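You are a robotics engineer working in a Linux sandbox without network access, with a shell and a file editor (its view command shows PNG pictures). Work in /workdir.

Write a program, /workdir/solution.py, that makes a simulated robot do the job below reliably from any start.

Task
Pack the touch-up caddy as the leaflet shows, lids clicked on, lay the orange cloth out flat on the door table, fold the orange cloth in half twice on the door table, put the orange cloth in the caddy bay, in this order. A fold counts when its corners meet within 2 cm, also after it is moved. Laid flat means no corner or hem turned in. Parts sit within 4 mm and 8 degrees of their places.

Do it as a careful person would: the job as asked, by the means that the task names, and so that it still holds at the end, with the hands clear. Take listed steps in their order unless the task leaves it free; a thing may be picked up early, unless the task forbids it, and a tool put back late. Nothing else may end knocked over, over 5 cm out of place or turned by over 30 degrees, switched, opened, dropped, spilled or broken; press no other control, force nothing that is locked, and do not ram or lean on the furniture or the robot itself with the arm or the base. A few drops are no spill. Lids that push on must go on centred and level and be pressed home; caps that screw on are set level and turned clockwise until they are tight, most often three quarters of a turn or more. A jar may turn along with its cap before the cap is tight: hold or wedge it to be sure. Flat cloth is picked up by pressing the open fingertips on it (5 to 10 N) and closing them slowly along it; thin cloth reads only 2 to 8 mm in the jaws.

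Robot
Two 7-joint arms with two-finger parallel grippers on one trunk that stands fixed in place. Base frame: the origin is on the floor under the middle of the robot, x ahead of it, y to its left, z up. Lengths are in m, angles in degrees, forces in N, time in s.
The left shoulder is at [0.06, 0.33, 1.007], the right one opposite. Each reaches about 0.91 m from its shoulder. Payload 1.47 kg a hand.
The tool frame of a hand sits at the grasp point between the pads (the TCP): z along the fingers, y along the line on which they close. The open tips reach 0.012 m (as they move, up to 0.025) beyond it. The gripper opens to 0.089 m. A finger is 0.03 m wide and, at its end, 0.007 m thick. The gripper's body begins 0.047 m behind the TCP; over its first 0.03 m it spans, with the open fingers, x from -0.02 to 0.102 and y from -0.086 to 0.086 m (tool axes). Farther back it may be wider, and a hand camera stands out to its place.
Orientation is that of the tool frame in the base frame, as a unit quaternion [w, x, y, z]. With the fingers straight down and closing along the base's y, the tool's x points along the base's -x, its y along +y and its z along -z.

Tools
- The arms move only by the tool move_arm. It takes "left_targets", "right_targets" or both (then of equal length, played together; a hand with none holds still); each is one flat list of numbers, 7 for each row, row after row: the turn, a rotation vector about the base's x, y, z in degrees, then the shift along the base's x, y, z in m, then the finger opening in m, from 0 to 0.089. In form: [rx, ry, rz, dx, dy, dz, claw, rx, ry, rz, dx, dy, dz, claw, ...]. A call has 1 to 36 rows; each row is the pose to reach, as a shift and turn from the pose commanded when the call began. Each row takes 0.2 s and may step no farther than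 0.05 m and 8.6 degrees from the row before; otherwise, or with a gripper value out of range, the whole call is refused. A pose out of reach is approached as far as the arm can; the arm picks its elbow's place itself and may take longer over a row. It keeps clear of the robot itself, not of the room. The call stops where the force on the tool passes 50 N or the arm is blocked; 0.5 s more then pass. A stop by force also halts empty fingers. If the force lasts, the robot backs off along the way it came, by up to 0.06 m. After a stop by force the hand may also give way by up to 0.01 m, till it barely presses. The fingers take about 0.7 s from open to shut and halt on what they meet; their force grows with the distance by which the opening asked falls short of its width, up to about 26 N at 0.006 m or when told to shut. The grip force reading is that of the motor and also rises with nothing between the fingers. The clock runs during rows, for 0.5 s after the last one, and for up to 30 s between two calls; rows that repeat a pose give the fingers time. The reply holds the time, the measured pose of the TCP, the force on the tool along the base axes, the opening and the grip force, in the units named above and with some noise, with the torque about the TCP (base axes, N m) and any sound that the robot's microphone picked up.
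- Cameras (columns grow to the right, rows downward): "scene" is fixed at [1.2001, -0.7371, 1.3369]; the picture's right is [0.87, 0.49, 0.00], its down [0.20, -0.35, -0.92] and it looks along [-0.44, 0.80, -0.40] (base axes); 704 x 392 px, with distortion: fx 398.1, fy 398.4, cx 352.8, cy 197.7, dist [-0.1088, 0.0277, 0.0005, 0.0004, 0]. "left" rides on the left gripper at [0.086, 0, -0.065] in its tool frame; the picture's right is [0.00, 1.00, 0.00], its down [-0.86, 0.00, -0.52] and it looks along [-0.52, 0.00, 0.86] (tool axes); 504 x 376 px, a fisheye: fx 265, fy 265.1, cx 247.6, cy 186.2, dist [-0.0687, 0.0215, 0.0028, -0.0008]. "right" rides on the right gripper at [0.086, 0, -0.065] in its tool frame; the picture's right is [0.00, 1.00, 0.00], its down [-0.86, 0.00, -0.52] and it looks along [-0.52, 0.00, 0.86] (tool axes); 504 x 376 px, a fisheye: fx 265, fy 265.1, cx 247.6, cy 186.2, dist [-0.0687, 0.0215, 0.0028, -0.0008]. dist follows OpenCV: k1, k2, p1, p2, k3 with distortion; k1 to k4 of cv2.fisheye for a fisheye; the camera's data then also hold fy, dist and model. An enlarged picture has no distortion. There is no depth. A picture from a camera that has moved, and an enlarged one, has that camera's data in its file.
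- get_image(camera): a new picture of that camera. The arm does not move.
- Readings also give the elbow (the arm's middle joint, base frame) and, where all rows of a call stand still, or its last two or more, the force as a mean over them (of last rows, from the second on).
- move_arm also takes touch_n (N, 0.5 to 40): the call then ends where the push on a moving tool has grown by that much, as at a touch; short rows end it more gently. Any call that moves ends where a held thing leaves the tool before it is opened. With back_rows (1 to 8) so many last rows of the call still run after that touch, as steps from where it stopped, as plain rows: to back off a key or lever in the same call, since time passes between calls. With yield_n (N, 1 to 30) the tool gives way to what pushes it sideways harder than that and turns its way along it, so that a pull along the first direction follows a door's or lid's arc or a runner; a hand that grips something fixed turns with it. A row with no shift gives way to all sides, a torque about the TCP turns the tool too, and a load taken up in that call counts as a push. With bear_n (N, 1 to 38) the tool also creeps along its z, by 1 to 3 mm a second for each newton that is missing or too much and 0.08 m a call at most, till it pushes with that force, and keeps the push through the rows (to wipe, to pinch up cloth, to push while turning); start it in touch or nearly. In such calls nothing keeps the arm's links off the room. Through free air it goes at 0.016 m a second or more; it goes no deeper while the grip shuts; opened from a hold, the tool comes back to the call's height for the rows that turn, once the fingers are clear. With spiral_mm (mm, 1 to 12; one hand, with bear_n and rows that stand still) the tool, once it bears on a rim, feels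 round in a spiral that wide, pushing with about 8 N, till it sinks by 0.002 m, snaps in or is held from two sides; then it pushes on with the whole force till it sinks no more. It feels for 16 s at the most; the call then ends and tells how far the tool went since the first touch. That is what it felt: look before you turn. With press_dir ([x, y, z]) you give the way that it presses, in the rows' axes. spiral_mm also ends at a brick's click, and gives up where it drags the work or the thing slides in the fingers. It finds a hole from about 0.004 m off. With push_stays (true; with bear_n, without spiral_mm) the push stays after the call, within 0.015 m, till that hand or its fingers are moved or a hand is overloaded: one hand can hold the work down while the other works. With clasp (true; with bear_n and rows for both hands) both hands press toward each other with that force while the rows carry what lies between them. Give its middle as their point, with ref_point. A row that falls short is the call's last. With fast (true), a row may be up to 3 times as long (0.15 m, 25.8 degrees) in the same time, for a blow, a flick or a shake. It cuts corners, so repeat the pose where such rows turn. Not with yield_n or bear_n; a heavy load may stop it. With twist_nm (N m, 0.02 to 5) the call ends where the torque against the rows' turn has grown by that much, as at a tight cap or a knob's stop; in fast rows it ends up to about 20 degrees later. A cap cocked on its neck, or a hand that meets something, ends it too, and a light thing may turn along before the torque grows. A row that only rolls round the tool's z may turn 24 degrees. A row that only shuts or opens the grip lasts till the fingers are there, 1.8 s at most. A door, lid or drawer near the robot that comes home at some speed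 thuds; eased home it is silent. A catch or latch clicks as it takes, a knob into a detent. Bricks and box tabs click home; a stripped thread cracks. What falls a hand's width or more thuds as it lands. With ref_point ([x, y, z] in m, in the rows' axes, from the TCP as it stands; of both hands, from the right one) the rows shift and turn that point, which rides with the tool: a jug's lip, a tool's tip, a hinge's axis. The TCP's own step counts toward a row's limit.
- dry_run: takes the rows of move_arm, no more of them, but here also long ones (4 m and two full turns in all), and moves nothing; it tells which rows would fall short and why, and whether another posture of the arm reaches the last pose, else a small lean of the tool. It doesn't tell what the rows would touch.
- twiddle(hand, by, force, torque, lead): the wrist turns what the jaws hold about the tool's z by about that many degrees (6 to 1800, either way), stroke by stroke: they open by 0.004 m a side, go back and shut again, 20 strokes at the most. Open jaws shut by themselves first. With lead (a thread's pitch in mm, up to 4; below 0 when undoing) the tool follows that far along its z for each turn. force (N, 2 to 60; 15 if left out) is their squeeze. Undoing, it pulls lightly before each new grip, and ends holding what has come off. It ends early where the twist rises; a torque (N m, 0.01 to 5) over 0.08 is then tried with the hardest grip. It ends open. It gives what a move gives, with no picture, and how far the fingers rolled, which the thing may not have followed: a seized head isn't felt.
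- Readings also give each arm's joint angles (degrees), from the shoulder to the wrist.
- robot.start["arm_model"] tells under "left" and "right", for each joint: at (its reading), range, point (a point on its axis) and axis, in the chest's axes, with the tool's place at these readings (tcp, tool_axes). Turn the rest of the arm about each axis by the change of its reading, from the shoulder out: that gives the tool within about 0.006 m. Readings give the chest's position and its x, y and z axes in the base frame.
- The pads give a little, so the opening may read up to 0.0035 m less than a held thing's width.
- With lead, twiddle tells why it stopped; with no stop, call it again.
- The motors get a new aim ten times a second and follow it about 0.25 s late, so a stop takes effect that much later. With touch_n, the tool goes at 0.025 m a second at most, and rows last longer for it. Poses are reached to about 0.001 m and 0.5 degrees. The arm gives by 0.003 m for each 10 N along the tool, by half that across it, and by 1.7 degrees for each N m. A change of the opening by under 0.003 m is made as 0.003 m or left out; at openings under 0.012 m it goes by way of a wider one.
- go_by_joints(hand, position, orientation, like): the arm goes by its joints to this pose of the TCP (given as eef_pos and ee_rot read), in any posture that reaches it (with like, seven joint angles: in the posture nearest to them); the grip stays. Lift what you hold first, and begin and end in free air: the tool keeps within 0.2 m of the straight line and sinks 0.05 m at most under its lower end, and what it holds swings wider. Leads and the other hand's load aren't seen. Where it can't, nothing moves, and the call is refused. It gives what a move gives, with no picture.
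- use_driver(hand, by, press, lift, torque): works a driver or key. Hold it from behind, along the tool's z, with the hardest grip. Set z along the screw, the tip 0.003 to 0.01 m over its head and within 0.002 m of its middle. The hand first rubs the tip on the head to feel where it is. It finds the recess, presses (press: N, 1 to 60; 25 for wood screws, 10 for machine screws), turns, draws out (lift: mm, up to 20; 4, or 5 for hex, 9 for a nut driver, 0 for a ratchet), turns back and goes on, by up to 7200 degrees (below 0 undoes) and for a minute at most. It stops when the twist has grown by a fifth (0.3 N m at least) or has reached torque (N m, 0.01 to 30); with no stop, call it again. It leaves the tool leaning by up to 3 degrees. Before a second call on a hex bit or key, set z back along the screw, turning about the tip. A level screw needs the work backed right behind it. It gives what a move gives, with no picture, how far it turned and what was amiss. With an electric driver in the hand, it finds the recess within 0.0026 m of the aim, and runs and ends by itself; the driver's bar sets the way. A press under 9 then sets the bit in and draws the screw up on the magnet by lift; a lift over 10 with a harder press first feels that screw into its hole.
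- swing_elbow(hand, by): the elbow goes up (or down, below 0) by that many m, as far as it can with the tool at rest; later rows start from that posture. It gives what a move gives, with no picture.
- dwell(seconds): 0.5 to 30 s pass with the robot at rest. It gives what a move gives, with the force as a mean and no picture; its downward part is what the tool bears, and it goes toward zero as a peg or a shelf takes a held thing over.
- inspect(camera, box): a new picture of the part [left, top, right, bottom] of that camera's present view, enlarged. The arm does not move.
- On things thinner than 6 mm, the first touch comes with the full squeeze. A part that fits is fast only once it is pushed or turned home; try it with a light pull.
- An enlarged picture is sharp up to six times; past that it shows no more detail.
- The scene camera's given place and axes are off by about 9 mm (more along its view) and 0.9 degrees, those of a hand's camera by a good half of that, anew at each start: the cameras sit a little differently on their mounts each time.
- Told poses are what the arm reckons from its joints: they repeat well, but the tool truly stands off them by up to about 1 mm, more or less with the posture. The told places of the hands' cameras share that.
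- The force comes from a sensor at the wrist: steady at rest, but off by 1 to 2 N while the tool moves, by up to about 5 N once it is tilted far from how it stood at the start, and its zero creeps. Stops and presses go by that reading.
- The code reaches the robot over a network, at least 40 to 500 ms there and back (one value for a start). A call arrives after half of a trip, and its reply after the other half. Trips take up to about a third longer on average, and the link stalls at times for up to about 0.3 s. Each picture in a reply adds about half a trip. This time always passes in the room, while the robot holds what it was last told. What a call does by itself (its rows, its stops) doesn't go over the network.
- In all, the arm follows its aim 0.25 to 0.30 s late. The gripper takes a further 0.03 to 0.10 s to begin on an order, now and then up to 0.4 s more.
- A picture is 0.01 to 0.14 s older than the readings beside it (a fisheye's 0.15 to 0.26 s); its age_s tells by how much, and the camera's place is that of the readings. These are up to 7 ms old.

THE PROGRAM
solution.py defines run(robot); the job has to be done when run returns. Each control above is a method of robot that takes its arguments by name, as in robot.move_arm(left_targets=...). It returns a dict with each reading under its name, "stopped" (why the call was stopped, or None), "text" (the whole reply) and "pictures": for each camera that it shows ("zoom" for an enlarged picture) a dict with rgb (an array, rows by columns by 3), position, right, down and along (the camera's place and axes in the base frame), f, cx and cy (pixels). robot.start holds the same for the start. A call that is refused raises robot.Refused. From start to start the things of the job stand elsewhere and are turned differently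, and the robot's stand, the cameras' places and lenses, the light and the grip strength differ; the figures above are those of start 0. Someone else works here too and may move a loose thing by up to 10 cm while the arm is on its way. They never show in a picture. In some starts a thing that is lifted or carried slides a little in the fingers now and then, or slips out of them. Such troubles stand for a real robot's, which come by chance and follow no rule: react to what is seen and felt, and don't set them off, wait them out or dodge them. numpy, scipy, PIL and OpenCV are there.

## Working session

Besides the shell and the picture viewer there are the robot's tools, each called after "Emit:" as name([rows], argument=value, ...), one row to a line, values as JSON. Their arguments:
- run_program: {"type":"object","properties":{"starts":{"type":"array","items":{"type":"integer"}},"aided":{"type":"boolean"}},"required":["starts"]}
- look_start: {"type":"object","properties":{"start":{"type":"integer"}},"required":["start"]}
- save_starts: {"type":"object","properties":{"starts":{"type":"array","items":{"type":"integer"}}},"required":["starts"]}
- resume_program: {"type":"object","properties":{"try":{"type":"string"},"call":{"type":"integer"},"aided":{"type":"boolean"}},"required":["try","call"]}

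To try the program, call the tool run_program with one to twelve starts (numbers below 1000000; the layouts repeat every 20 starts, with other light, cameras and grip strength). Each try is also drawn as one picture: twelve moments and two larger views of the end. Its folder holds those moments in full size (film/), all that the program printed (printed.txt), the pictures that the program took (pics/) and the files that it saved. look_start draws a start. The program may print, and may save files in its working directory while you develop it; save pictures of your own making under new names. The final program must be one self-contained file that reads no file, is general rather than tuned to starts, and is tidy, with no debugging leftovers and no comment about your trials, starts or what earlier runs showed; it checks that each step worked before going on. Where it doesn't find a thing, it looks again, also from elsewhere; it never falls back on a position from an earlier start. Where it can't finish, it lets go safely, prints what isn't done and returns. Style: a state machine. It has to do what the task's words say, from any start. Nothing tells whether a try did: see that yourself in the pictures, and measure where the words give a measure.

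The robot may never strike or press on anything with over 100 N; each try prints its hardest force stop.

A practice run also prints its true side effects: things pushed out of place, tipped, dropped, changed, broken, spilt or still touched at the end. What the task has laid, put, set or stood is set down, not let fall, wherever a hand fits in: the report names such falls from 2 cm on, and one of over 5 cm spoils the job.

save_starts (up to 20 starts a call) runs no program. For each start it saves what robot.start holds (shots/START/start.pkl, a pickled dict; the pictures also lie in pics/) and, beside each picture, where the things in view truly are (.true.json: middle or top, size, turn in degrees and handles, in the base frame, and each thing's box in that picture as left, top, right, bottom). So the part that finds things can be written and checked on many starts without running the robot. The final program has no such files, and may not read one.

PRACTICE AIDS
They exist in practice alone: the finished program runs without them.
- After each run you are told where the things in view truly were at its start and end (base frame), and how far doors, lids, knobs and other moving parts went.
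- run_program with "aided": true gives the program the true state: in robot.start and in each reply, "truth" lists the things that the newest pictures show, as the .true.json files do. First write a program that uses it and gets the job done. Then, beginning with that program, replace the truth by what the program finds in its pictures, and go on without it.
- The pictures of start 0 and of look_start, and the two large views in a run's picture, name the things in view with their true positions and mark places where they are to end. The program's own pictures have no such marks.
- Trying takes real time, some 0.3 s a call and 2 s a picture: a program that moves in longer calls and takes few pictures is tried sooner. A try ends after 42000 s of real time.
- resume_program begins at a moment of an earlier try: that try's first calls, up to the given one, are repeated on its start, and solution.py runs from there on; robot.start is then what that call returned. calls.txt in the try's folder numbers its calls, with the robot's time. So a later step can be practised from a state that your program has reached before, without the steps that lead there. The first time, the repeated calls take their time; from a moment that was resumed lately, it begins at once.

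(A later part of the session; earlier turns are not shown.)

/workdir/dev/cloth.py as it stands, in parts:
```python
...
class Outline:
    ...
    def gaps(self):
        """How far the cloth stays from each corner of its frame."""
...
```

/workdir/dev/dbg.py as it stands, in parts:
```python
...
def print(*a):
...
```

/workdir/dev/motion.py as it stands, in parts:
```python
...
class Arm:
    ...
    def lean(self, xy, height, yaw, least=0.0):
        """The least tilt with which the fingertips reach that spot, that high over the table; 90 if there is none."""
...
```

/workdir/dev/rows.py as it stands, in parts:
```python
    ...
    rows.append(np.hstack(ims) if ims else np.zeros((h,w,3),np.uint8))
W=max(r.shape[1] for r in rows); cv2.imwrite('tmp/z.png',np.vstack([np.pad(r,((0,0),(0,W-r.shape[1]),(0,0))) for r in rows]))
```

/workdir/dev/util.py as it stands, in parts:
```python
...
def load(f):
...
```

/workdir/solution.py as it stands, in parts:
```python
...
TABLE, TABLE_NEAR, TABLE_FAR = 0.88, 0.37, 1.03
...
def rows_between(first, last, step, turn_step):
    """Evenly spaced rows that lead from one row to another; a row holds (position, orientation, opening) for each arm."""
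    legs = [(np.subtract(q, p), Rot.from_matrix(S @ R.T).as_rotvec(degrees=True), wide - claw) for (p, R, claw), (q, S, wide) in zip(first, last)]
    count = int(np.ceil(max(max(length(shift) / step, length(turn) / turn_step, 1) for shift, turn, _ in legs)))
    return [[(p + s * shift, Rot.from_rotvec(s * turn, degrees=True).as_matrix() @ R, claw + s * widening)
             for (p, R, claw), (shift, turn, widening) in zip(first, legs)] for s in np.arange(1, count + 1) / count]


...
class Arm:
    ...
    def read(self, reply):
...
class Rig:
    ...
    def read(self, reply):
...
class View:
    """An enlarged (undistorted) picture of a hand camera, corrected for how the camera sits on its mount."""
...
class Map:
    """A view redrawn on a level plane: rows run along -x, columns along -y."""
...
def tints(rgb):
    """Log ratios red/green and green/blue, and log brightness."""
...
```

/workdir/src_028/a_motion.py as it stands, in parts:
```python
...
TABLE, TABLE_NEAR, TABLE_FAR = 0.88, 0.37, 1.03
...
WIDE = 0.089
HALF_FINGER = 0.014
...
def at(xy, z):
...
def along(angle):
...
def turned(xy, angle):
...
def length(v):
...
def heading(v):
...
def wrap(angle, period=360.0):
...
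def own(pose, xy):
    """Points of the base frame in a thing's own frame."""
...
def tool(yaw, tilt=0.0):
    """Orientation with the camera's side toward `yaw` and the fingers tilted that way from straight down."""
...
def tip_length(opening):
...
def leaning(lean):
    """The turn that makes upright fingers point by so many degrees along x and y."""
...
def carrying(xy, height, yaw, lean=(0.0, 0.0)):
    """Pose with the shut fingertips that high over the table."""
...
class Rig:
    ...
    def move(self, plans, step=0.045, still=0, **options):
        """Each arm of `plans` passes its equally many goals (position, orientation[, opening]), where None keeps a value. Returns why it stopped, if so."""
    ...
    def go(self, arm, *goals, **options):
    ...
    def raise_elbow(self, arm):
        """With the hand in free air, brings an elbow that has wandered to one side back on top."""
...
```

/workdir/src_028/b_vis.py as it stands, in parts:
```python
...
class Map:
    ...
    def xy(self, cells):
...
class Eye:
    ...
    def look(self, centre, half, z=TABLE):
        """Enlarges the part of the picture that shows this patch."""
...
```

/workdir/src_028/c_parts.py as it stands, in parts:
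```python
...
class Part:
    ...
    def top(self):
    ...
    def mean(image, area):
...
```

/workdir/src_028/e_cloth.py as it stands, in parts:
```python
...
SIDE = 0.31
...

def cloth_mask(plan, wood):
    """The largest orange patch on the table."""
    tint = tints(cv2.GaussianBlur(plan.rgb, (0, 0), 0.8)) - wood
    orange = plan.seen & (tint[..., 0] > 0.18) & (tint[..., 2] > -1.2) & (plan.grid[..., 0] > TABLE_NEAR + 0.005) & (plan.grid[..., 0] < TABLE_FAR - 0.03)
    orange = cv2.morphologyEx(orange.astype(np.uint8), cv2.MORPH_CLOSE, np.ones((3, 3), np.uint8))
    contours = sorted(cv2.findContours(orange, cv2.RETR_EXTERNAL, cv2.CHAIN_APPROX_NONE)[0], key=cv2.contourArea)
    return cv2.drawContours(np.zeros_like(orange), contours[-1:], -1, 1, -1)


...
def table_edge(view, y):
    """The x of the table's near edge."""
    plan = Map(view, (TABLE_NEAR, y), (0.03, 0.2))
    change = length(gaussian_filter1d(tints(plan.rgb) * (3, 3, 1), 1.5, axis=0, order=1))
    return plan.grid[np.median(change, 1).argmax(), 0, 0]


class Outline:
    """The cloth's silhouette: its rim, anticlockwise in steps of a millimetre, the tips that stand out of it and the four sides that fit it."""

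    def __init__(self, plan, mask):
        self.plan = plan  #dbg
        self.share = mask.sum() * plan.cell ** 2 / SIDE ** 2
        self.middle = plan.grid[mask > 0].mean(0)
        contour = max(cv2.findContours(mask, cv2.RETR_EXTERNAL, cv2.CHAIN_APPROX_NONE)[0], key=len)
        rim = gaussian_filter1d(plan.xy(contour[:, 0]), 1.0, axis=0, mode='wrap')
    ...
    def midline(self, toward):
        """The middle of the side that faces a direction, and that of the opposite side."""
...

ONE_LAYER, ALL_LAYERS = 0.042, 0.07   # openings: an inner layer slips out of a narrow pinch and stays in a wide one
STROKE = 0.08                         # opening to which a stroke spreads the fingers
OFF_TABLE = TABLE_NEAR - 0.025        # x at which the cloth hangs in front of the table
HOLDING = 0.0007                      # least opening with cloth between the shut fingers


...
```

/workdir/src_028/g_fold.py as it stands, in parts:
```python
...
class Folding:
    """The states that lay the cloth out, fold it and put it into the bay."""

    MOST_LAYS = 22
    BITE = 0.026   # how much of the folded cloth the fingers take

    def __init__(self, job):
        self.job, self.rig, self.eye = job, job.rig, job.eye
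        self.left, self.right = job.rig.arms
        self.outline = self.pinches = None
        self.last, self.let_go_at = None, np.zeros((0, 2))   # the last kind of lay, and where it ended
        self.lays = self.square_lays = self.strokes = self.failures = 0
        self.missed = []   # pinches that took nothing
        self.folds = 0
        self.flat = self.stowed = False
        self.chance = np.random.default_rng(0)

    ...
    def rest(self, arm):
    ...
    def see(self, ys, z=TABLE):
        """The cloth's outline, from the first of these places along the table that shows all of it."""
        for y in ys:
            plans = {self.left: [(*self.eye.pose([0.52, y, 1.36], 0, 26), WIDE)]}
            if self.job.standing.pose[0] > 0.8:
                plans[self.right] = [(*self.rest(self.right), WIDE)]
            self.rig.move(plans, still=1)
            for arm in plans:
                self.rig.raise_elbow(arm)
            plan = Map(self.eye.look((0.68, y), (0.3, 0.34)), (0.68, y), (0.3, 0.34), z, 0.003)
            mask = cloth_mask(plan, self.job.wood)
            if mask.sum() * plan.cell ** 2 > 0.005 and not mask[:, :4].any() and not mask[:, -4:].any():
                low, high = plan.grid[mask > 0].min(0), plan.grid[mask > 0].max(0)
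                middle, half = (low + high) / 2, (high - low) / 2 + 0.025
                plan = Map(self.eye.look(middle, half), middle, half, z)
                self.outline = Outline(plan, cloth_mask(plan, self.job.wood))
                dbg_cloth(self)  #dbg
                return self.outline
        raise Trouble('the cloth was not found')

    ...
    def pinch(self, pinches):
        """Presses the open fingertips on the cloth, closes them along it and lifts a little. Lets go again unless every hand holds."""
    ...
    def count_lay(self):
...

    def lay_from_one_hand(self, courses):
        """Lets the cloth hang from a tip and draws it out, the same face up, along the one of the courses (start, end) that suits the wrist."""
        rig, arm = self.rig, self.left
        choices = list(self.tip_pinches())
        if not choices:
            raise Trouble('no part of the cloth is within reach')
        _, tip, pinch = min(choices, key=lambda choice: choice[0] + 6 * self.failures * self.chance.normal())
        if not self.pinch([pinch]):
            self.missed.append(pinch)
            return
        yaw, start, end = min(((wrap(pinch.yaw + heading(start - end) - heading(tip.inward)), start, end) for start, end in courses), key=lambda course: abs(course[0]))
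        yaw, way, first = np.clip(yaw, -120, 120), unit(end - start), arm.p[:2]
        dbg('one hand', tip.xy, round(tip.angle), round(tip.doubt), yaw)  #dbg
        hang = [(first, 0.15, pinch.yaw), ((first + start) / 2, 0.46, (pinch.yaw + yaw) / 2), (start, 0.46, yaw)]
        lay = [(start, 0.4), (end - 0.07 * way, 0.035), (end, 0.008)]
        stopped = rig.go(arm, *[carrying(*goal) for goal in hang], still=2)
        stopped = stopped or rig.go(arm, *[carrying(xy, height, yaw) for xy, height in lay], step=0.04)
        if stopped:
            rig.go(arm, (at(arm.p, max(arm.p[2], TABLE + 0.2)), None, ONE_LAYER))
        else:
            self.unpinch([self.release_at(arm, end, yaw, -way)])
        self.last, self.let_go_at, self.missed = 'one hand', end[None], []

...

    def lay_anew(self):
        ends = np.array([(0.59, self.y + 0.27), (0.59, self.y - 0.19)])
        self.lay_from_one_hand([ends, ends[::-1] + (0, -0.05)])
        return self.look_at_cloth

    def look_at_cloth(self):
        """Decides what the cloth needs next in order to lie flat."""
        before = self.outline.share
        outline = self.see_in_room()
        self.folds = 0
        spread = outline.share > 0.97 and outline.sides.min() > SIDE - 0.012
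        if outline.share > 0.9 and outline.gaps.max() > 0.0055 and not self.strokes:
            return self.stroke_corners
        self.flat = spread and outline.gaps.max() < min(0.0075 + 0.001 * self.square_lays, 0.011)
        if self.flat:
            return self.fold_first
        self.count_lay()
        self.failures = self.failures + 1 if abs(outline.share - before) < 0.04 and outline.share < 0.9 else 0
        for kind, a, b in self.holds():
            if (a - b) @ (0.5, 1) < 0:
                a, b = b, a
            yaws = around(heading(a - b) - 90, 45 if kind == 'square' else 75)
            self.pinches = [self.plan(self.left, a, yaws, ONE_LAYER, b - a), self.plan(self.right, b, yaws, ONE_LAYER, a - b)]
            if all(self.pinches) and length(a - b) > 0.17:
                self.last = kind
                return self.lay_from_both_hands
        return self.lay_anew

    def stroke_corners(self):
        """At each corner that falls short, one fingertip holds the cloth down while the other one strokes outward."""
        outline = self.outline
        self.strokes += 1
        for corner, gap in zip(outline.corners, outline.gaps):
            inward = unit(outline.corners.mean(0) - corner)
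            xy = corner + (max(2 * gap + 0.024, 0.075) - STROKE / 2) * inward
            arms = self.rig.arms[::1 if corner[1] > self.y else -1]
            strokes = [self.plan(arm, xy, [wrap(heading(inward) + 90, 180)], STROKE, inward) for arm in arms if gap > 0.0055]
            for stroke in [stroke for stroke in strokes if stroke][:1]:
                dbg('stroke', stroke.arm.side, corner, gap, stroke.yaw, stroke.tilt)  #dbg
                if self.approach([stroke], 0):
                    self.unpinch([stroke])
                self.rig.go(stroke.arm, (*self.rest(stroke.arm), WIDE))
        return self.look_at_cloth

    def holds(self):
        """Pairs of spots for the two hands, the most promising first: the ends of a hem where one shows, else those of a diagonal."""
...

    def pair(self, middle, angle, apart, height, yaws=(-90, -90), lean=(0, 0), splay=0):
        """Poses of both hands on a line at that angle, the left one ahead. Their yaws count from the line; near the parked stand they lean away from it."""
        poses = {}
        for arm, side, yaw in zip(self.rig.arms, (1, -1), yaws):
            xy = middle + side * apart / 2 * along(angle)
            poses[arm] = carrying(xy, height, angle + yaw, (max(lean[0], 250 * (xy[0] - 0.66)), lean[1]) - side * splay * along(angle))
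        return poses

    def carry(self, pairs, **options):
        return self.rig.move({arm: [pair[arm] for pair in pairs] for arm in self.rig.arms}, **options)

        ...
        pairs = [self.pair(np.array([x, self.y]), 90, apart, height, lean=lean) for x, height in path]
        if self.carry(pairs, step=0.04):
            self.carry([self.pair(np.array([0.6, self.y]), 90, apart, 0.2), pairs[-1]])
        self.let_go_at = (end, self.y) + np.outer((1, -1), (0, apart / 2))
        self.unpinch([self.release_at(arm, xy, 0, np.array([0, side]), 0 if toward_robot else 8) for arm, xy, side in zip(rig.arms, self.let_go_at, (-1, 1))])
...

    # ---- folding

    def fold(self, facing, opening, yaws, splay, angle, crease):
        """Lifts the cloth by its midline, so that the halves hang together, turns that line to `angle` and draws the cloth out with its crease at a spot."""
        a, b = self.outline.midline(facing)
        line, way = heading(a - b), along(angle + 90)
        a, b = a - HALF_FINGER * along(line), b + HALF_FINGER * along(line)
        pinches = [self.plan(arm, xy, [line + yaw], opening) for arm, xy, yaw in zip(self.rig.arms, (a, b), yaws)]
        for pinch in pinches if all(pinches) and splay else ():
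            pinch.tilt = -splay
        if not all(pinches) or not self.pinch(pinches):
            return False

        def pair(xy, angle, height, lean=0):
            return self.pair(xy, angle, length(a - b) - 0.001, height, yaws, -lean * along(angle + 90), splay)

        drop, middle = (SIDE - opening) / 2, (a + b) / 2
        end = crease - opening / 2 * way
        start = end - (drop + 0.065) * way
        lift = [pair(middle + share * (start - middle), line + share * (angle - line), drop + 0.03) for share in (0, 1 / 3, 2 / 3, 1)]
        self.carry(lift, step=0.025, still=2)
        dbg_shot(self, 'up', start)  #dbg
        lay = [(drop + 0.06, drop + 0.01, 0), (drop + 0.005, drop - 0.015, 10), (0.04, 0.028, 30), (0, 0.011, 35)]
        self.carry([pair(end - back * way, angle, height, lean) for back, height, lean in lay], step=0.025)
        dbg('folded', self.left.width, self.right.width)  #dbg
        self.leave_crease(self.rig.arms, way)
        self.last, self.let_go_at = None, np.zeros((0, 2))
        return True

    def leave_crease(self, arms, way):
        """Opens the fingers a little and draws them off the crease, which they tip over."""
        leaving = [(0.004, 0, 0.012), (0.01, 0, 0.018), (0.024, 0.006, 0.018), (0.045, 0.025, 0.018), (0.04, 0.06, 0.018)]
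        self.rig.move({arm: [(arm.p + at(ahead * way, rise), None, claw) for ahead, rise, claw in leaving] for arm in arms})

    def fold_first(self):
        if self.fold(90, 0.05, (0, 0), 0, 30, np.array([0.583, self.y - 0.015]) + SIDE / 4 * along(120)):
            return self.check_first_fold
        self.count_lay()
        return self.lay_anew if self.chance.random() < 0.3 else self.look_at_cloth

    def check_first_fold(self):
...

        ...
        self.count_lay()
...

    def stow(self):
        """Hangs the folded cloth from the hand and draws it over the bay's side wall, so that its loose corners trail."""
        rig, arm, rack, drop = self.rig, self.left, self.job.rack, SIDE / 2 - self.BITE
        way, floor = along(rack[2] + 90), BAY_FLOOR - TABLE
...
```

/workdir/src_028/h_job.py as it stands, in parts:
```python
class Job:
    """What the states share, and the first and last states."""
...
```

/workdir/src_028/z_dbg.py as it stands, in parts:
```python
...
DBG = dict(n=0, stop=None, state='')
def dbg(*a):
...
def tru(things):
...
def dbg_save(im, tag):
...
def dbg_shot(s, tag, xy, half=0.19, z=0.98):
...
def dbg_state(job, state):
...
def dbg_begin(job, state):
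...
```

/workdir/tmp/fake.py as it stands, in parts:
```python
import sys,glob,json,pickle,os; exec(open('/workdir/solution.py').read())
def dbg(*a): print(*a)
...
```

```bash
cd /workdir; cat > tmp/v1.py <<'E'
import glob,json,re
exec(open('/workdir/solution.py').read())
ims=[]
for s in (41,42,43,44,45,47,49,51,53,56,57,58):
    P=[]
    with open(f'runs/028_start{s}/outlines.pkl','rb') as f: wood=pickle.load(f)['wood']
    for j in sorted(glob.glob(f'runs/028_start{s}/pics/*_zoom.json')):
        m=json.load(open(j))
        if abs(m['position'][2]-1.36)<0.01 and m['f']<600: P.append((j,m))
    j,m=P[-2] if s not in (53,57) else P[{53:6,57:6}[s]]
    m={k:(np.array(v) if isinstance(v,list) else v) for k,v in m.items()}; m['rgb']=cv2.imread(j[:-4]+'png')[...,::-1]
    plan=Map(View(m,np.zeros(6)),(0.55,m['position'][1]),(0.26,0.3),TABLE,0.002)
    t=tints(cv2.GaussianBlur(plan.rgb,(0,0),0.8))-wood
    on=(t[...,0]>0.18)&(t[...,2]>-1.2)&(plan.grid[...,0]>.375)&plan.seen; off=(plan.grid[...,0]<.365)&plan.seen; c=np.median(t[on],0)
    print(s,m['f'],'cloth',c,np.percentile(t[on],[5,95],0).ravel(),'off 99%',np.percentile(t[off&(t[...,2]>-1.2)],[50,99],0).ravel() if (off&(t[...,2]>-1.2)).any() else '')
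    im=plan.rgb.astype(np.uint8)[...,::-1].copy(); cv2.putText(im,str(s),(2,14),0,0.55,(0,255,255)); ims.append(im)
cv2.imwrite('tmp/z.png',np.vstack([np.hstack(ims[i:i+6]) for i in (0,6)]))
E
python tmp/v1.py
```

```text
41 516.2 cloth [ 0.276  0.463 -0.013] [ 0.26   0.408 -0.051  0.282  0.477  0.025] off 99% 
42 530.2 cloth [ 0.28   0.476 -0.063] [ 0.248  0.365 -0.116  0.289  0.494 -0.013] off 99% [ 0.065 -0.006 -0.232  0.135  0.081  0.07 ]
43 531.1 cloth [ 0.278  0.493 -0.101] [ 0.259  0.426 -0.204  0.294  0.525 -0.008] off 99% [ 0.027 -0.054 -0.113  0.091  0.015  0.21 ]
44 529.3 cloth [ 0.298  0.521 -0.064] [ 0.257  0.389 -0.13   0.311  0.548 -0.001] off 99% [ 0.066 -0.014 -0.426  0.117  0.047  0.017]
45 517.3 cloth [ 0.32   0.578 -0.378] [ 0.283  0.463 -0.478  0.345  0.63  -0.282] off 99% 
47 521.4 cloth [ 0.281  0.492 -0.048] [ 0.26   0.418 -0.122  0.299  0.519  0.018] off 99% 
49 530.5 cloth [ 0.279  0.473 -0.173] [ 0.254  0.351 -0.266  0.289  0.491 -0.132] off 99% [ 0.026 -0.039 -0.279  0.093  0.005  0.11 ]
51 530.5 cloth [ 0.281  0.469 -0.005] [ 0.252  0.388 -0.132  0.304  0.515  0.094] off 99% [-0.06  -0.084 -0.086  0.047 -0.039  0.242]
53 263.1 cloth [ 0.283  0.456 -0.235] [ 0.222  0.238 -0.373  0.3    0.506 -0.157] off 99% [ 0.087  0.017 -0.441  0.163  0.122  0.02 ]
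56 530.5 cloth [ 0.289  0.497 -0.145] [ 0.263  0.415 -0.21   0.3    0.516 -0.096] off 99% [ 0.067 -0.011 -0.327  0.118  0.055 -0.018]
57 263.1 cloth [ 0.294  0.487 -0.167] [ 0.238  0.233 -0.276  0.318  0.536 -0.107] off 99% [ 0.033 -0.044 -0.208  0.084  0.005  0.15 ]
58 466.2 cloth [ 0.293  0.476 -0.209] [ 0.251  0.328 -0.376  0.323  0.519 -0.125] off 99% [ 0.052 -0.04  -0.075  0.079  0.003  0.276]
```

View /workdir/tmp/z.png

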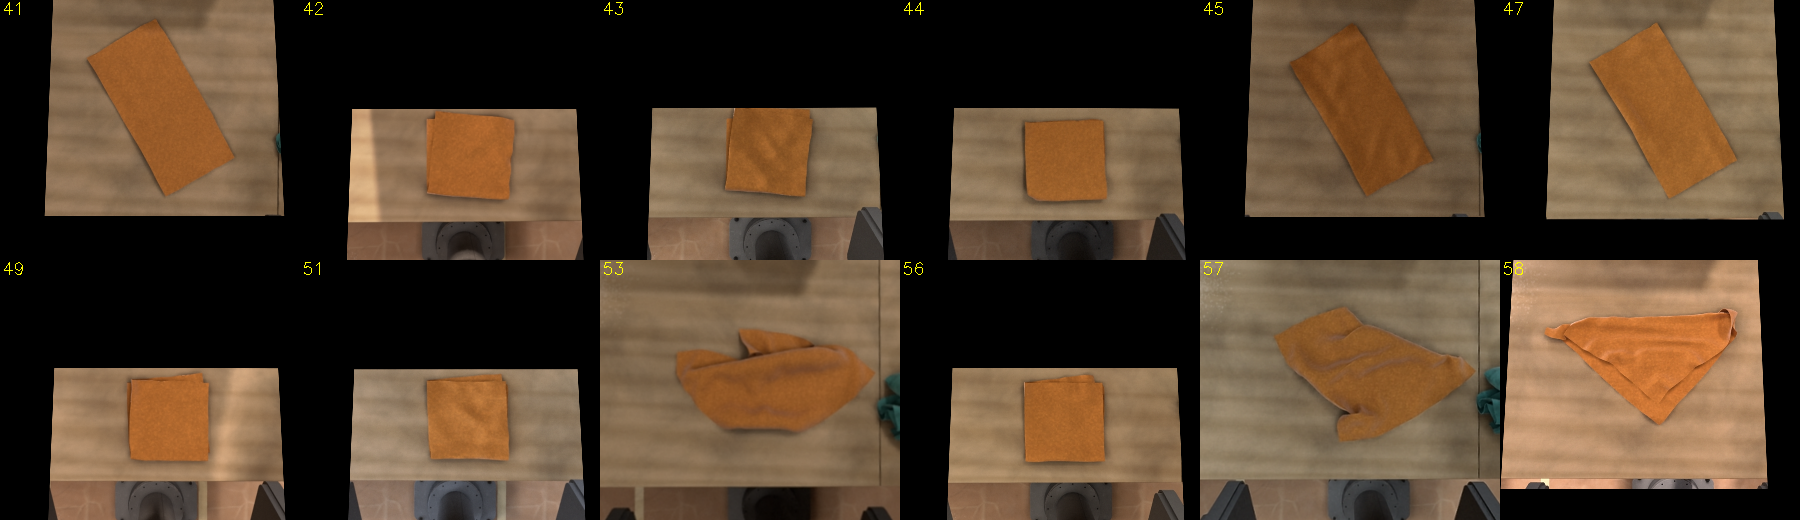

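```bash
cd /workdir; python - <<'E'
import re
p='src/e_cloth.py'; s=open(p).read()
old=s[s.index('def cloth_mask'):s.index('    orange = cv2.morphologyEx')]
new='''def cloth_mask(plan, wood):
    """The largest orange patch. Beyond the table's edge it has to differ from the reddish floor as well."""
    tint, x = tints(cv2.GaussianBlur(plan.rgb, (0, 0), 0.8)) - wood, plan.grid[..., 0]
    orange = plan.seen & (tint[..., 0] > 0.18) & (tint[..., 2] > -1.2) & ((x > TABLE_NEAR + 0.008) | (tint[..., 1] > 0.24)) & (x < TABLE_FAR - 0.03)
'''
s=s.replace(old,new)
s=s.replace("""ONE_LAYER, ALL_LAYERS = 0.042, 0.07   # openings: an inner layer slips out of a narrow pinch and stays in a wide one
STROKE = 0.08                         # opening to which a stroke spreads the fingers
OFF_TABLE = TABLE_NEAR - 0.025        # x at which the cloth hangs in front of the table
HOLDING = 0.0007                      # least opening with cloth between the shut fingers
""","""PINCH, STROKE, SCOOP = 0.042, 0.08, 0.06   # openings from which the fingers pinch, to which they stroke, with which they take an overhang
BITE = 0.026                               # how much of an overhang the fingers take
OFF_TABLE = TABLE_NEAR - 0.025             # x at which the cloth hangs in front of the table
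HOLDING = 0.0007                           # least opening with cloth between the shut fingers
""")
s=s.replace('''    plan = Map(view, (TABLE_NEAR, y), (0.03, 0.2))
    change = length(gaussian_filter1d(tints(plan.rgb) * (3, 3, 1), 1.5, axis=0, order=1))
    return plan.grid[np.median(change, 1).argmax(), 0, 0]
''','''    plan = Map(view, (TABLE_NEAR, y), (0.02, 0.18))
    change = length(gaussian_filter1d(tints(plan.rgb) * (3, 3, 1), 1.5, axis=0, order=1))
    return plan.grid[np.median(change[:, abs(plan.grid[0, :, 1] - y) > 0.09], 1).argmax(), 0, 0]
''')
open(p,'w').write(s)

p='src/g_fold.py'; s=open(p).read()
s=s.replace('ONE_LAYER','PINCH')
s=s.replace("""    MOST_LAYS = 22
    BITE = 0.026   # how much of the folded cloth the fingers take
""","""    MOST_LAYS = 26
    CREASE_Y = 0.075   # where both arms reach the ends of a crease that runs along x
""")
s=s.replace("self.outline = self.pinches = None","self.outline = self.pinches = self.bite = None")
s=s.replace("Map(self.eye.look((0.68, y), (0.3, 0.34)), (0.68, y), (0.3, 0.34), z, 0.003)","Map(self.eye.look((0.65, y), 0.34), (0.65, y), 0.34, z, 0.003)")
s=s.replace('''    def lay_from_one_hand(self, courses):
        """Lets the cloth hang from a tip and draws it out, the same face up, along the one of the courses (start, end) that suits the wrist."""''','''    def lay_from_one_hand(self, courses, turn_over=False):
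        """Lets the cloth hang from a tip and draws it out along the one of the courses (start, end) that suits the wrist."""''')
s=s.replace("""        yaw, start, end = min(((wrap(pinch.yaw + heading(start - end) - heading(tip.inward)), start, end) for start, end in courses), key=lambda course: abs(course[0]))
""","""        trailing = pinch.yaw - heading(tip.inward) + 180 * turn_over
        yaw, start, end = min(((wrap(trailing + heading(start - end)), start, end) for start, end in courses), key=lambda course: abs(course[0]))
""")
s=s.replace("""    def lay_anew(self):
        ends = np.array([(0.59, self.y + 0.27), (0.59, self.y - 0.19)])
        self.lay_from_one_hand([ends, ends[::-1] + (0, -0.05)])
""","""    def lay_anew(self):
        \"\"\"A cloth that was spread out before is turned over, which brings corners that are tucked under to the top.\"\"\"
        ends = np.array([(0.59, self.y + 0.27), (0.59, self.y - 0.19)])
        self.lay_from_one_hand([ends, ends[::-1] + (0, -0.05)], self.last == 'square')
""")
s=s.replace("""        if outline.share > 0.9 and outline.gaps.max() > 0.0055 and not self.strokes:""","""        if outline.share > 0.9 and outline.gaps.max() > self.BLUNT and not self.strokes:""")
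s=s.replace("for arm in arms if gap > 0.0055]","for arm in arms if gap > self.BLUNT]")
s=s.replace("    MOST_LAYS = 26\n","    MOST_LAYS = 26\n    BLUNT = 0.0065     # a corner that falls short by more is stroked\n")
s=s.replace("""        for kind, a, b in self.holds():
            if (a - b) @ (0.5, 1) < 0:""","""        if self.last == 'square' and self.square_lays % 4 == 0:
            return self.lay_anew
        for kind, a, b in self.holds():
            if (a - b) @ (0.5, 1) < 0:""")
old=s[s.index('    def pair(self'):s.index('    def carry(self')]
new='''    def pair(self, middle, angle, apart, height, yaw=-90, lean=(0, 0)):
        """Poses of both hands on a line at that angle, the left one ahead. Their yaw counts from the line; near the parked stand they lean away from it."""
        spots = [middle + side * apart / 2 * along(angle) for side in (1, -1)]
        return {arm: carrying(xy, height, angle + yaw, (max(lean[0], 250 * (xy[0] - 0.66)), lean[1])) for arm, xy in zip(self.rig.arms, spots)}

'''
s=s.replace(old,new)
old=s[s.index('    # ---- folding'):s.index('    def stow(self)')]
new='''    # ---- folding

    def fold_first(self):
        """Lifts the cloth by its midline, so that the halves hang together, and draws it out with the crease along x and one end over the table's edge."""
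        opening, way = 0.05, along(-90)
        a, b = self.outline.midline(90)
        line = heading(a - b)
        a, b = a - HALF_FINGER * along(line), b + HALF_FINGER * along(line)
        pinches = [self.plan(arm, xy, [line], opening) for arm, xy in zip(self.rig.arms, (a, b))]
        if not all(pinches) or not self.pinch(pinches):
            self.count_lay()
            return self.lay_anew if self.chance.random() < 0.3 else self.look_at_cloth
        apart, drop = length(a - b) - 0.001, (SIDE - opening) / 2
        end = np.array([TABLE_NEAR - BITE + HALF_FINGER, self.CREASE_Y]) - opening / 2 * way

        def pair(near, angle, height, lean):
            return self.pair(near + apart / 2 * along(angle), angle, apart, height, 0, lean * along(angle + 90) * -LEAN_SIGN)

        start, skew = end - (drop + 0.065) * way + (0.012, 0), 15
        self.carry([pair(b + share * (start - b), line + share * (skew - line), drop + 0.03, 15 * share) for share in (0, 1 / 3, 2 / 3, 1)], step=0.025, still=2)
        dbg_shot(self, 'up', start + (0.14, 0))  #dbg
        lay = [(0.97, drop + 0.01, 15), (0.69, drop - 0.015, 20), (0.2, 0.028, 30), (0, 0.011, 35)]
        self.carry([pair(end + share * (start - end), skew * share ** 1.5, height, lean) for share, height, lean in lay], step=0.025)
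        dbg('folded', self.left.width, self.right.width)  #dbg
        self.leave_cloth(self.rig.arms, way)
        self.last, self.let_go_at = None, np.zeros((0, 2))
        return self.check_first_fold

    def leave_cloth(self, arms, way):
        """Opens the fingers a little and draws them off the edge that they hold, which they tip over."""
        leaving = [(0.004, 0, 0.012), (0.01, 0, 0.018), (0.024, 0.006, 0.018), (0.045, 0.025, 0.018), (0.04, 0.06, 0.018)]
        self.rig.move({arm: [(arm.p + at(ahead * way, rise), None, claw) for ahead, rise, claw in leaving] for arm in arms})

    def check_first_fold(self):
        outline = self.see(self.CREASE_Y + np.array([0.04, 0.25, -0.12]))
        short, long = np.sort(outline.sides).reshape(2, 2)
        if abs(short - SIDE / 2).max() < 0.012 and abs(long - SIDE).max() < 0.016 and outline.gaps.max() < 0.011:
            self.folds = 1
            return self.fold_second
        return self.look_at_cloth

    def take_overhang(self):
        """Takes the cloth's near end by its faces: one finger holds it on the table's edge, the other one closes on it from below.

        Where too little of it stands over the edge, the first finger slides it there. Gives the spot, or None."""
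        rig, arm = self.rig, self.left
        end = self.outline.midline(180)[0]
        edge = np.array([table_edge(self.eye.look((TABLE_NEAR, end[1]), (0.03, 0.19)), end[1]) + 0.003, end[1]])
        first = edge if edge[0] - end[0] > BITE - 0.007 else end + (BITE, 0)
        self.bite = first[0] - end[0]
        dbg('edge', edge, first, self.bite)  #dbg

        def pose(xy, height, lean, claw=SCOOP):
            R = leaning((lean, 0)) @ tool(90)
            return at(xy, TABLE + height) - tip_length(claw) * R[:, 2] - claw / 2 * R[:, 1], R, claw

        if rig.go(arm, pose(first, 0.12, 0), pose(first, 0.035, 0)):
            return None
        slide = [pose(first, height, 0) for height in (0.015, 0.004, 0)] + [pose(xy, 0, 0) for xy in np.linspace(first, edge, 1 + int(length(first - edge) / 0.008))]
        scoop = [pose(edge, 0.001, lean) for lean in range(0, 36, 7)] + [pose(edge, 0.001, 35, claw) for claw in np.linspace(SCOOP, 0.022, 6)]
        stopped = rig.go(arm, *slide, *scoop, pose(edge, 0.006, 35, 0.014), pose(edge, 0.009, 35, 0.006), *[pose(edge, 0.01, 35, 0)] * 3)
        dbg('scoop', stopped, arm.width, arm.force)  #dbg
        dbg_shot(self, 'scooped', edge + (0.06, 0), 0.15, 0.9)  #dbg
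        if stopped or arm.width < 2 * HOLDING:
            rig.go(arm, pose(edge, 0.012, 35), pose(edge, 0.012, 0), pose(edge, 0.1, 0))
            return None
        return edge

    def fold_second(self):
        """Draws the cloth nearer by one end, so that the new crease will lie over the table's edge, and lays that end on the other one."""
        rig, arm = self.rig, self.left
        near, far = self.outline.midline(180)
        spot, angle = self.take_overhang(), heading(far - near)
        if spot is None:
            self.count_lay()
            return self.check_first_fold
        way, upper = along(angle), SIDE / 2 - self.bite

        def pose(ahead, height, lean, turn=1):
            return carrying(spot + ahead * way, height, 90 + turn * angle, lean * way)

        rig.go(arm, pose(-0.02, 0.035, 30, 0), pose(-0.8 * upper, 0.92 * upper, 15, 0), step=0.02, still=2)
        dbg_shot(self, 'drawn', spot, 0.15, 0.93)  #dbg
        rig.go(arm, pose(-0.35 * upper, upper, 10), pose(0.15 * upper, 0.92 * upper, 0), pose(0.45 * upper, 0.72 * upper, 0), step=0.02, still=2)
        expected = spot + (upper - BITE + self.bite) * way
        plan = Map(self.eye.look(expected, (0.06, 0.11)), expected, (0.06, 0.11))
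        shift = far_end(plan.grid[cloth_mask(plan, self.job.wood) > 0], expected, angle)
        dbg('far end', expected, shift, self.eye.truth and tru(self.eye.truth).get('orange cloth', {}).get('own_corners'))  #dbg
        dbg_save(np.pad(cv2.resize(plan.rgb[..., ::-1].astype(np.uint8), None, fx=2, fy=2), ((95, 95), (30, 30), (0, 0))), 'far')  #dbg
        spot = expected + shift - self.bite * way + dbg_aside(way)
        rig.go(arm, pose(-0.008, 0.06, -20, 2), pose(0.003, 0.035, -33, 2), pose(0, 0.013, -35, 2), step=0.015, still=1)
        dbg('folded', arm.width)  #dbg
        dbg_shot(self, 'over', spot, 0.13, 0.9)  #dbg
        self.leave_cloth([arm], way)
        return self.check_second_fold

    def check_second_fold(self):
        outline = self.see(self.CREASE_Y + np.array([0.04, 0.25, -0.12]))
        if abs(outline.sides - SIDE / 2).max() < 0.016 and outline.gaps.max() < 0.016:
            self.folds = 2
            return self.take_folded
        return self.look_at_cloth

    # ---- into the bay

    def take_folded(self):
        if self.take_overhang() is None:
            self.count_lay()
            return self.check_second_fold
        return self.stow

'''.replace(' * -LEAN_SIGN','')
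s=s.replace(old,new)
s=s.replace("SIDE / 2 - self.BITE","SIDE / 2 - self.bite")
open(p,'w').write(s)

p='src/e_cloth.py'; s=open(p).read()
s=s.replace('''class Outline:''','''def far_end(points, expected, angle):
    """How far the middle of a strip's end lies from where it is expected, given points that cover the strip."""
    ahead, aside = own(np.r_[expected, angle], points).T
    middle = abs(aside) < 0.06
    if middle.sum() < 500:
        return np.zeros(2)
    end = np.percentile(ahead[middle], 97) + 0.002
    sides = np.percentile(aside[ahead > end - 0.03], (1, 99))
    return turned((end, sides.mean() if abs(np.ptp(sides) - SIDE / 2) < 0.015 else 0), angle)


class Outline:''')
open(p,'w').write(s)
E
echo 'def dbg_aside(way): return 0' >> src/z_dbg.py; cat src/h_job.py; cat mk.sh; cat dev/x6.py
```

```text
class Job:
    """What the states share, and the first and last states."""

    LEFT_POSTURE, RIGHT_POSTURE = [-30, 0, 0, 80, 15, 60, -35], [10, -30, 0, 100, 0, 70, 10]

    def __init__(self, robot):
        self.rig = Rig(robot)
        self.eye = Eye(self.rig)
        self.rack = self.wood = None   # pose of the caddy's rack; tints of its bare wood
        self.packing, self.standing, self.folding = Packing(self), Standing(self), Folding(self)

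    def get_ready(self):
        """Turns both hands so that their cameras are on the far side."""
        rig, (left, right) = self.rig, self.rig.arms
        rig.move({left: [(at(left.p, 1.25), None)] * 2, right: [([0.3, right.p[1], 1.22], None), ([0.3, -0.2, 1.25], None)]})
        rig.swing(right, [0.33, -0.25, 1.2], tool(0, 30), self.RIGHT_POSTURE)
        rig.swing(left, *self.eye.pose([0.55, 0.6, 1.33], 0, 28), self.LEFT_POSTURE)
        return self.packing.find_caddy

    def give_up(self):
        """Lowers whatever the hands hold until it touches, lets go, and puts the stand back."""
        for arm in self.rig.arms:
            if arm.claw < arm.width and arm.width > HOLDING:
                self.rig.go(arm, (at(arm.p, TABLE + 0.03), None), step=0.02, touch_n=4)
                self.rig.go(arm, (None, None, min(arm.width + 0.02, WIDE)), still=2)
            self.rig.go(arm, (arm.p - 0.08 * arm.R[:, 2], None))
        return self.standing.bring_back if self.standing.goal is not None else self.withdraw

    def withdraw(self):
        left = self.rig.left
        self.rig.go(left, (at(left.p, max(left.p[2], 1.2)), None))

    def undone(self):
        standing, folding = self.standing, self.folding
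        steps = [(f'packing the {seat.colour} {seat.kind.name}', seat.filled) for seat in self.packing.seats] or [('packing the caddy', False)]
        steps += [('laying the cloth flat', folding.flat), ('folding the cloth twice', folding.folds == 2), ('putting the cloth in the bay', folding.stowed),
                  ('putting the leaflet back', standing.home is None or length(standing.pose[:2] - standing.home[:2]) < 0.04)]
        return [step for step, done in steps if not done]


def run(robot):
    job = Job(robot)
    state, after_trouble = job.get_ready, [job.give_up, job.withdraw]
    state = dbg_begin(job, state)  #dbg
    while state:
        try:
            dbg_state(job, state)  #dbg
            state = state()
        except (Trouble, robot.Refused) as trouble:
            print('Trouble:', trouble)
            state = after_trouble.pop(0) if after_trouble else None
    undone = job.undone()
    print('Not done: ' + '; '.join(undone) if undone else 'All done.')
#!/bin/bash
# mk.sh [experiment files]: dev build;  mk.sh final: without debug lines
cd /workdir
if [ "$1" = final ]; then cat src/[a-h]_*.py | grep -v '#dbg' > solution.py; else cat src/[a-h]_*.py src/z_dbg.py "$@" > solution.py; fi
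python -m py_compile solution.py
import traceback
def run(robot):
    job = Job(robot); state = dbg_begin(job, job.get_ready); errors = 0; Folding.MOST_LAYS = 10; folds = 0
    while state:
        try:
            dbg_state(job, state)
            if state.__name__ == 'look_at_cloth' and folds: state = job.standing.bring_back
            folds += state.__name__ == 'fold_second'
            state = state()
        except Exception as e:
            dbg('ERROR', traceback.format_exc()[-600:]); errors += 1
            if errors > 2: break
            owner = state.__self__
            state = job.standing.note_place if owner is job.packing and job.wood is not None else job.give_up
    dbg('UNDONE', job.undone(), job.rig.reply['time_s'])
```

```bash
cd /workdir; sed -i 's/ + dbg_aside(way)//' src/g_fold.py; sed -i '/def dbg_aside/d' src/z_dbg.py; cat src/f_pack.py | sed -n 1,110p
cat > dev/x10.py <<'E'
import traceback, time
def mk(c, ang, a, b):
    o = Map.__new__(Map); o.cell = 0.001; o.origin = np.array(c) + 0.25; rows, cols = np.indices((500, 500)); o.grid = o.xy(np.dstack([cols, rows])); q = abs(turned(o.grid - c, -ang)); return Outline(o, ((q[..., 0] < a / 2) & (q[..., 1] < b / 2)).astype(np.uint8))
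def run(robot):
    global HOLDING
    job = Job(robot); state = dbg_begin(job, job.get_ready); F = job.folding; rig = job.rig
    while state.__name__ != 'look_at_cloth':
        dbg_state(job, state)
        state = job.standing.note_place if state.__name__ == 'survey_parts' else state()
    HOLDING = -1
    def park(y):
        plans = {F.left: [(*job.eye.pose([0.52, y, 1.36], 0, 26), WIDE)], F.right: [(*F.rest(F.right), WIDE)]}; rig.move(plans, still=1)
        for arm in plans: rig.raise_elbow(arm)
    for c, ang in (((.575, F.y), 3), ((.53, F.y - .1), -6)):
        try:
            park(F.y); DBG['state'] = 'fold1'; F.outline = mk(c, ang, .31, .31); dbg(F.fold_first().__name__)
            park(.115); DBG['state'] = 'fold2'; F.outline = mk((.499, .153), ang / 2, .312, .156); dbg(F.fold_second().__name__)
        except Exception: dbg('ERROR', traceback.format_exc()[-900:])
E
./mk.sh dev/x10.py
```

```text
# ---------------------------------------------------------------- the job, as states that each return the next one

@dataclass(eq=False)
class Seat:
    kind: Kind
    colour: str
    spot: np.ndarray   # in the rack's frame
    tries: int = 0
    filled: bool = False


class Packing:
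    """The states that find the caddy and pack it."""

    PECKS = np.vstack([np.zeros((1, 2)), 0.0011 * along(np.arange(0, 360, 60)), 0.002 * along(np.arange(15, 360, 36))])

    def __init__(self, job):
        self.job, self.rig, self.eye, self.arm = job, job.rig, job.eye, job.rig.left
        self.seat = self.way = self.held = self.load = None
        self.seats, self.loose = [], []
        self.vain_looks = 0

    def goal(self, seat):
        return np.array([*placed(self.job.rack, seat.spot), self.job.rack[2]])

    def seated(self):
        return [Part(s.kind, s.colour, self.goal(s), s.kind.home) for s in self.seats if s.filled]

    def obstacles(self, but=None):
        return np.vstack([caddy_cloud(self.job.rack)] + [part.cloud() for part in self.seated() + self.loose if part is not but])

    def look_down(self, xy, half, z, yaw=10.0):
        """A close view from straight above a spot."""
        self.rig.go(self.arm, (at(self.arm.p, max(self.arm.p[2], 1.0)), None), (*self.eye.pose(at(xy, 1.11), yaw, 28), 0.07), still=1)
        return self.eye.look(xy, half, z)

    def refit_rack(self, view, reaches):
        rack, _, agreeing = fit_rims([view.picture], self.eye.mount, RACK_RIMS, self.job.rack, RACK_TOP, reaches)
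        dbg('   rack', (rack - self.job.rack) * [1e3, 1e3, 1], round(agreeing, 2))  #dbg
        if agreeing > 0.4:
            self.job.rack = rack
        return agreeing > 0.4

    def find_caddy(self):
        for y in (0.6, 0.35, 0.75, 0.1):
            self.rig.go(self.arm, self.eye.pose([0.55, y, 1.33], 0, 28), still=1)
            view = self.eye.look((0.62, y), (0.2, 0.3))
            self.job.rack = spot_rack(view, (0.62, y), (0.22, 0.35))
            if self.job.rack is not None and self.calibrate(view):
                return self.survey_parts
        raise Trouble('the caddy was not found')

    def calibrate(self, far_view):
        """Finds the camera's mount and the rack's pose from views at several turns, and lists the seats."""
        pictures = [far_view.picture]
        for y, yaw in ((0.06, 0), (0.0, 75), (0.0, -40), (-0.06, 0)):
            self.rig.go(self.arm, self.eye.pose(at(placed(self.job.rack, (0.02, y)), 1.11), self.job.rack[2] + yaw, 25), still=2)
            pictures.append(self.eye.look(placed(self.job.rack, (0.018, 0)), (0.05, 0.12), RACK_TOP).picture)
        rack, mount, agreeing = fit_rims(pictures, np.zeros(6), RACK_RIMS, self.job.rack, RACK_TOP, (0.008, 0.005, 0.003, 0.0015, 0.001), True)
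        dbg('rack', rack, mount, agreeing)  #dbg
        if agreeing < 0.7:
            return False
        self.job.rack, self.eye.mount = rack, mount
        view = View(far_view.picture, mount)
        self.job.wood = wood_tint(view, rack)
        columns = list(zip(read_strips(view, self.job.wood, rack), COLUMNS))
        self.seats = ([Seat(STICK, paint, np.array([SLOT_X, y])) for paint, y in columns] + [Seat(JAR, paint, np.array([0, y])) for paint, y in columns]
                      + [Seat(LID, 'black', np.array([0, y])) for y in COLUMNS] + [Seat(MARKER, 'walnut', np.array([0, MARKER_Y]))])
        return True

    def survey_parts(self):
        """Lists the loose parts in and around the caddy; each look that misses a part is made from another side."""
        side = (0.0, 0.12, -0.12)[self.vain_looks % 3]
        middle = placed(self.job.rack, (-0.09, side))
        self.rig.go(self.arm, (at(self.arm.p, max(self.arm.p[2], 1.02)), None), (*self.eye.pose(at(middle - (0.02, 0), 1.29), 0, 25), WIDE), still=1)
        self.rig.raise_elbow(self.arm)
        view = self.eye.look(middle, 0.2)
        rough = spot_rack(view, middle, 0.25) if not self.refit_rack(view, (0.003, 0.0015)) else None
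        if rough is not None:
            self.job.rack = rough
            self.refit_rack(view, (0.004, 0.002))
        marks = [Part(STICK, '', at(placed(self.job.rack, (STRIP_X, y)), self.job.rack[2]), RACK_TOP - STICK.height) for y in COLUMNS]
        marks += [Part(MARKER, '', at(placed(self.job.rack, (0, MARKER_Y)), 0), RACK_TOP - MARKER.height)] + self.seated()
        self.loose = []
        for seat in sorted((s for s in self.seats if not s.filled), key=lambda s: -s.kind.width):
            z = BAY_FLOOR + seat.kind.height
            pose = spot_part(view, self.job.wood, seat.kind, seat.colour, middle, 0.2, z, marks + self.loose)
            if pose is not None:
                foot = ground(self.job.rack, pose)
                pose[:2] = view.points(view.pixels(at(pose, z)), foot + seat.kind.height)
                self.loose.append(Part(seat.kind, seat.colour, pose, foot))
        dbg('loose', [(p.kind.name, p.colour, np.round(p.pose, 3).tolist()) for p in self.loose])  #dbg
        self.seat = None
        return self.check_rack

    def check_rack(self):
        """Measures the rack from close by, and sees whether the part just let go sits in its seat."""
        seat = self.seat
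        view = self.look_down(self.goal(seat) if seat else placed(self.job.rack, (0.02, 0)), (0.07, 0.19), RACK_TOP)
        steady = self.refit_rack(view, (0.002, 0.001))
        if seat:
            top = seat.kind.home + seat.kind.height
            view = self.eye.look(self.goal(seat), 0.045, top)
            pose = spot_part(view, self.job.wood, seat.kind, seat.colour, self.goal(seat), 0.006, top)
            if pose is not None:
                pose = measure_part(view, self.eye.mount, Part(seat.kind, seat.colour, pose, seat.kind.home))
                dbg('   seated', (own(self.job.rack, pose) - seat.spot) * 1e3, wrap(pose[2] - self.job.rack[2], 180))  #dbg
                straight = seat.kind.round or abs(wrap(pose[2] - self.job.rack[2], 180)) < 4
```

Emit:
run_program(starts=[43], aided=true)

```text
start 43: the program ran to its end; ended at 151 s after 67 calls; force stops 0; side effects: ts tee was pushed out of place; picture: runs/029_start43/film.png
truly, at the start (base frame, m): white touch-up jar middle [0.47, 0.748, 0.906], turned 90.0 degrees; white wax stick middle [0.59, 0.68, 0.892], turned 90.0 degrees; sage touch-up jar middle [0.47, 0.612, 0.906], turned 90.0 degrees; sage wax stick middle [0.59, 0.748, 0.892], turned 90.0 degrees; walnut touch-up jar middle [0.47, 0.68, 0.906], turned 90.0 degrees; walnut wax stick middle [0.59, 0.612, 0.892], turned 90.0 degrees; stain marker middle [0.5, 0.646, 0.921], turned 90.0 degrees; jar lid middle [0.53, 0.612, 0.891], turned 90.0 degrees; jar lid middle [0.53, 0.68, 0.891], turned 90.0 degrees; jar lid middle [0.53, 0.748, 0.891], turned 90.0 degrees; orange cloth middle [0.733, 0.427, 0.899], its own corners [[0.759, 0.375, 0.881], [0.823, 0.455, 0.882], [0.754, 0.511, 0.887], [0.638, 0.309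, 0.881]], 32% lying open; door table top [0.7, 0.5, 0.88], turned 90.0 degrees; caddy bay top [0.53, 0.68, 0.885], turned 90.0 degrees; leaflet middle [0.47, 0.07, 1.013], turned 90.0 degrees; teal t-shirt middle [0.556, -0.252, 0.918], its own corners (two of the hem, then the upper outer ends) [[0.637, -0.264, 0.882], [0.548, -0.279, 0.881], [0.537, -0.152, 0.881], [0.61, -0.327, 0.882]], the middle of its top edge [0.468, -0.192, 0.882], 16% lying open; touch-up caddy middle [0.57, 0.68, 0.892], turned 90.0 degrees
truly, at the end (base frame, m): white touch-up jar middle [0.47, 0.748, 0.906], turned 90.0 degrees; white wax stick middle [0.59, 0.68, 0.892], turned 90.0 degrees; sage touch-up jar middle [0.47, 0.612, 0.906], turned 90.0 degrees; sage wax stick middle [0.59, 0.748, 0.892], turned 90.0 degrees; walnut touch-up jar middle [0.47, 0.68, 0.906], turned 90.0 degrees; walnut wax stick middle [0.59, 0.612, 0.892], turned 90.0 degrees; stain marker middle [0.5, 0.646, 0.921], turned 90.0 degrees; jar lid middle [0.53, 0.612, 0.891], turned 90.0 degrees; jar lid middle [0.53, 0.68, 0.891], turned 90.0 degrees; jar lid middle [0.53, 0.748, 0.891], turned 90.0 degrees; orange cloth middle [0.733, 0.427, 0.899], its own corners [[0.759, 0.375, 0.881], [0.823, 0.455, 0.882], [0.754, 0.511, 0.887], [0.638, 0.309, 0.881]], 32% lying open; door table top [0.7, 0.5, 0.88], turned 90.0 degrees; caddy bay top [0.53, 0.68, 0.885], turned 90.0 degrees; teal t-shirt middle [0.408, 0.09, 0.9], its own corners (two of the hem, then the upper outer ends) [[0.482, 0.012, 0.882], [0.346, 0.083, 0.886], [0.413, 0.123, 0.946], [0.417, -0.055, 0.883]], the middle of its top edge [0.34, 0.138, 0.845], 22% lying open; leaflet middle [0.921, 0.088, 1.013], turned 90.0 degrees
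```

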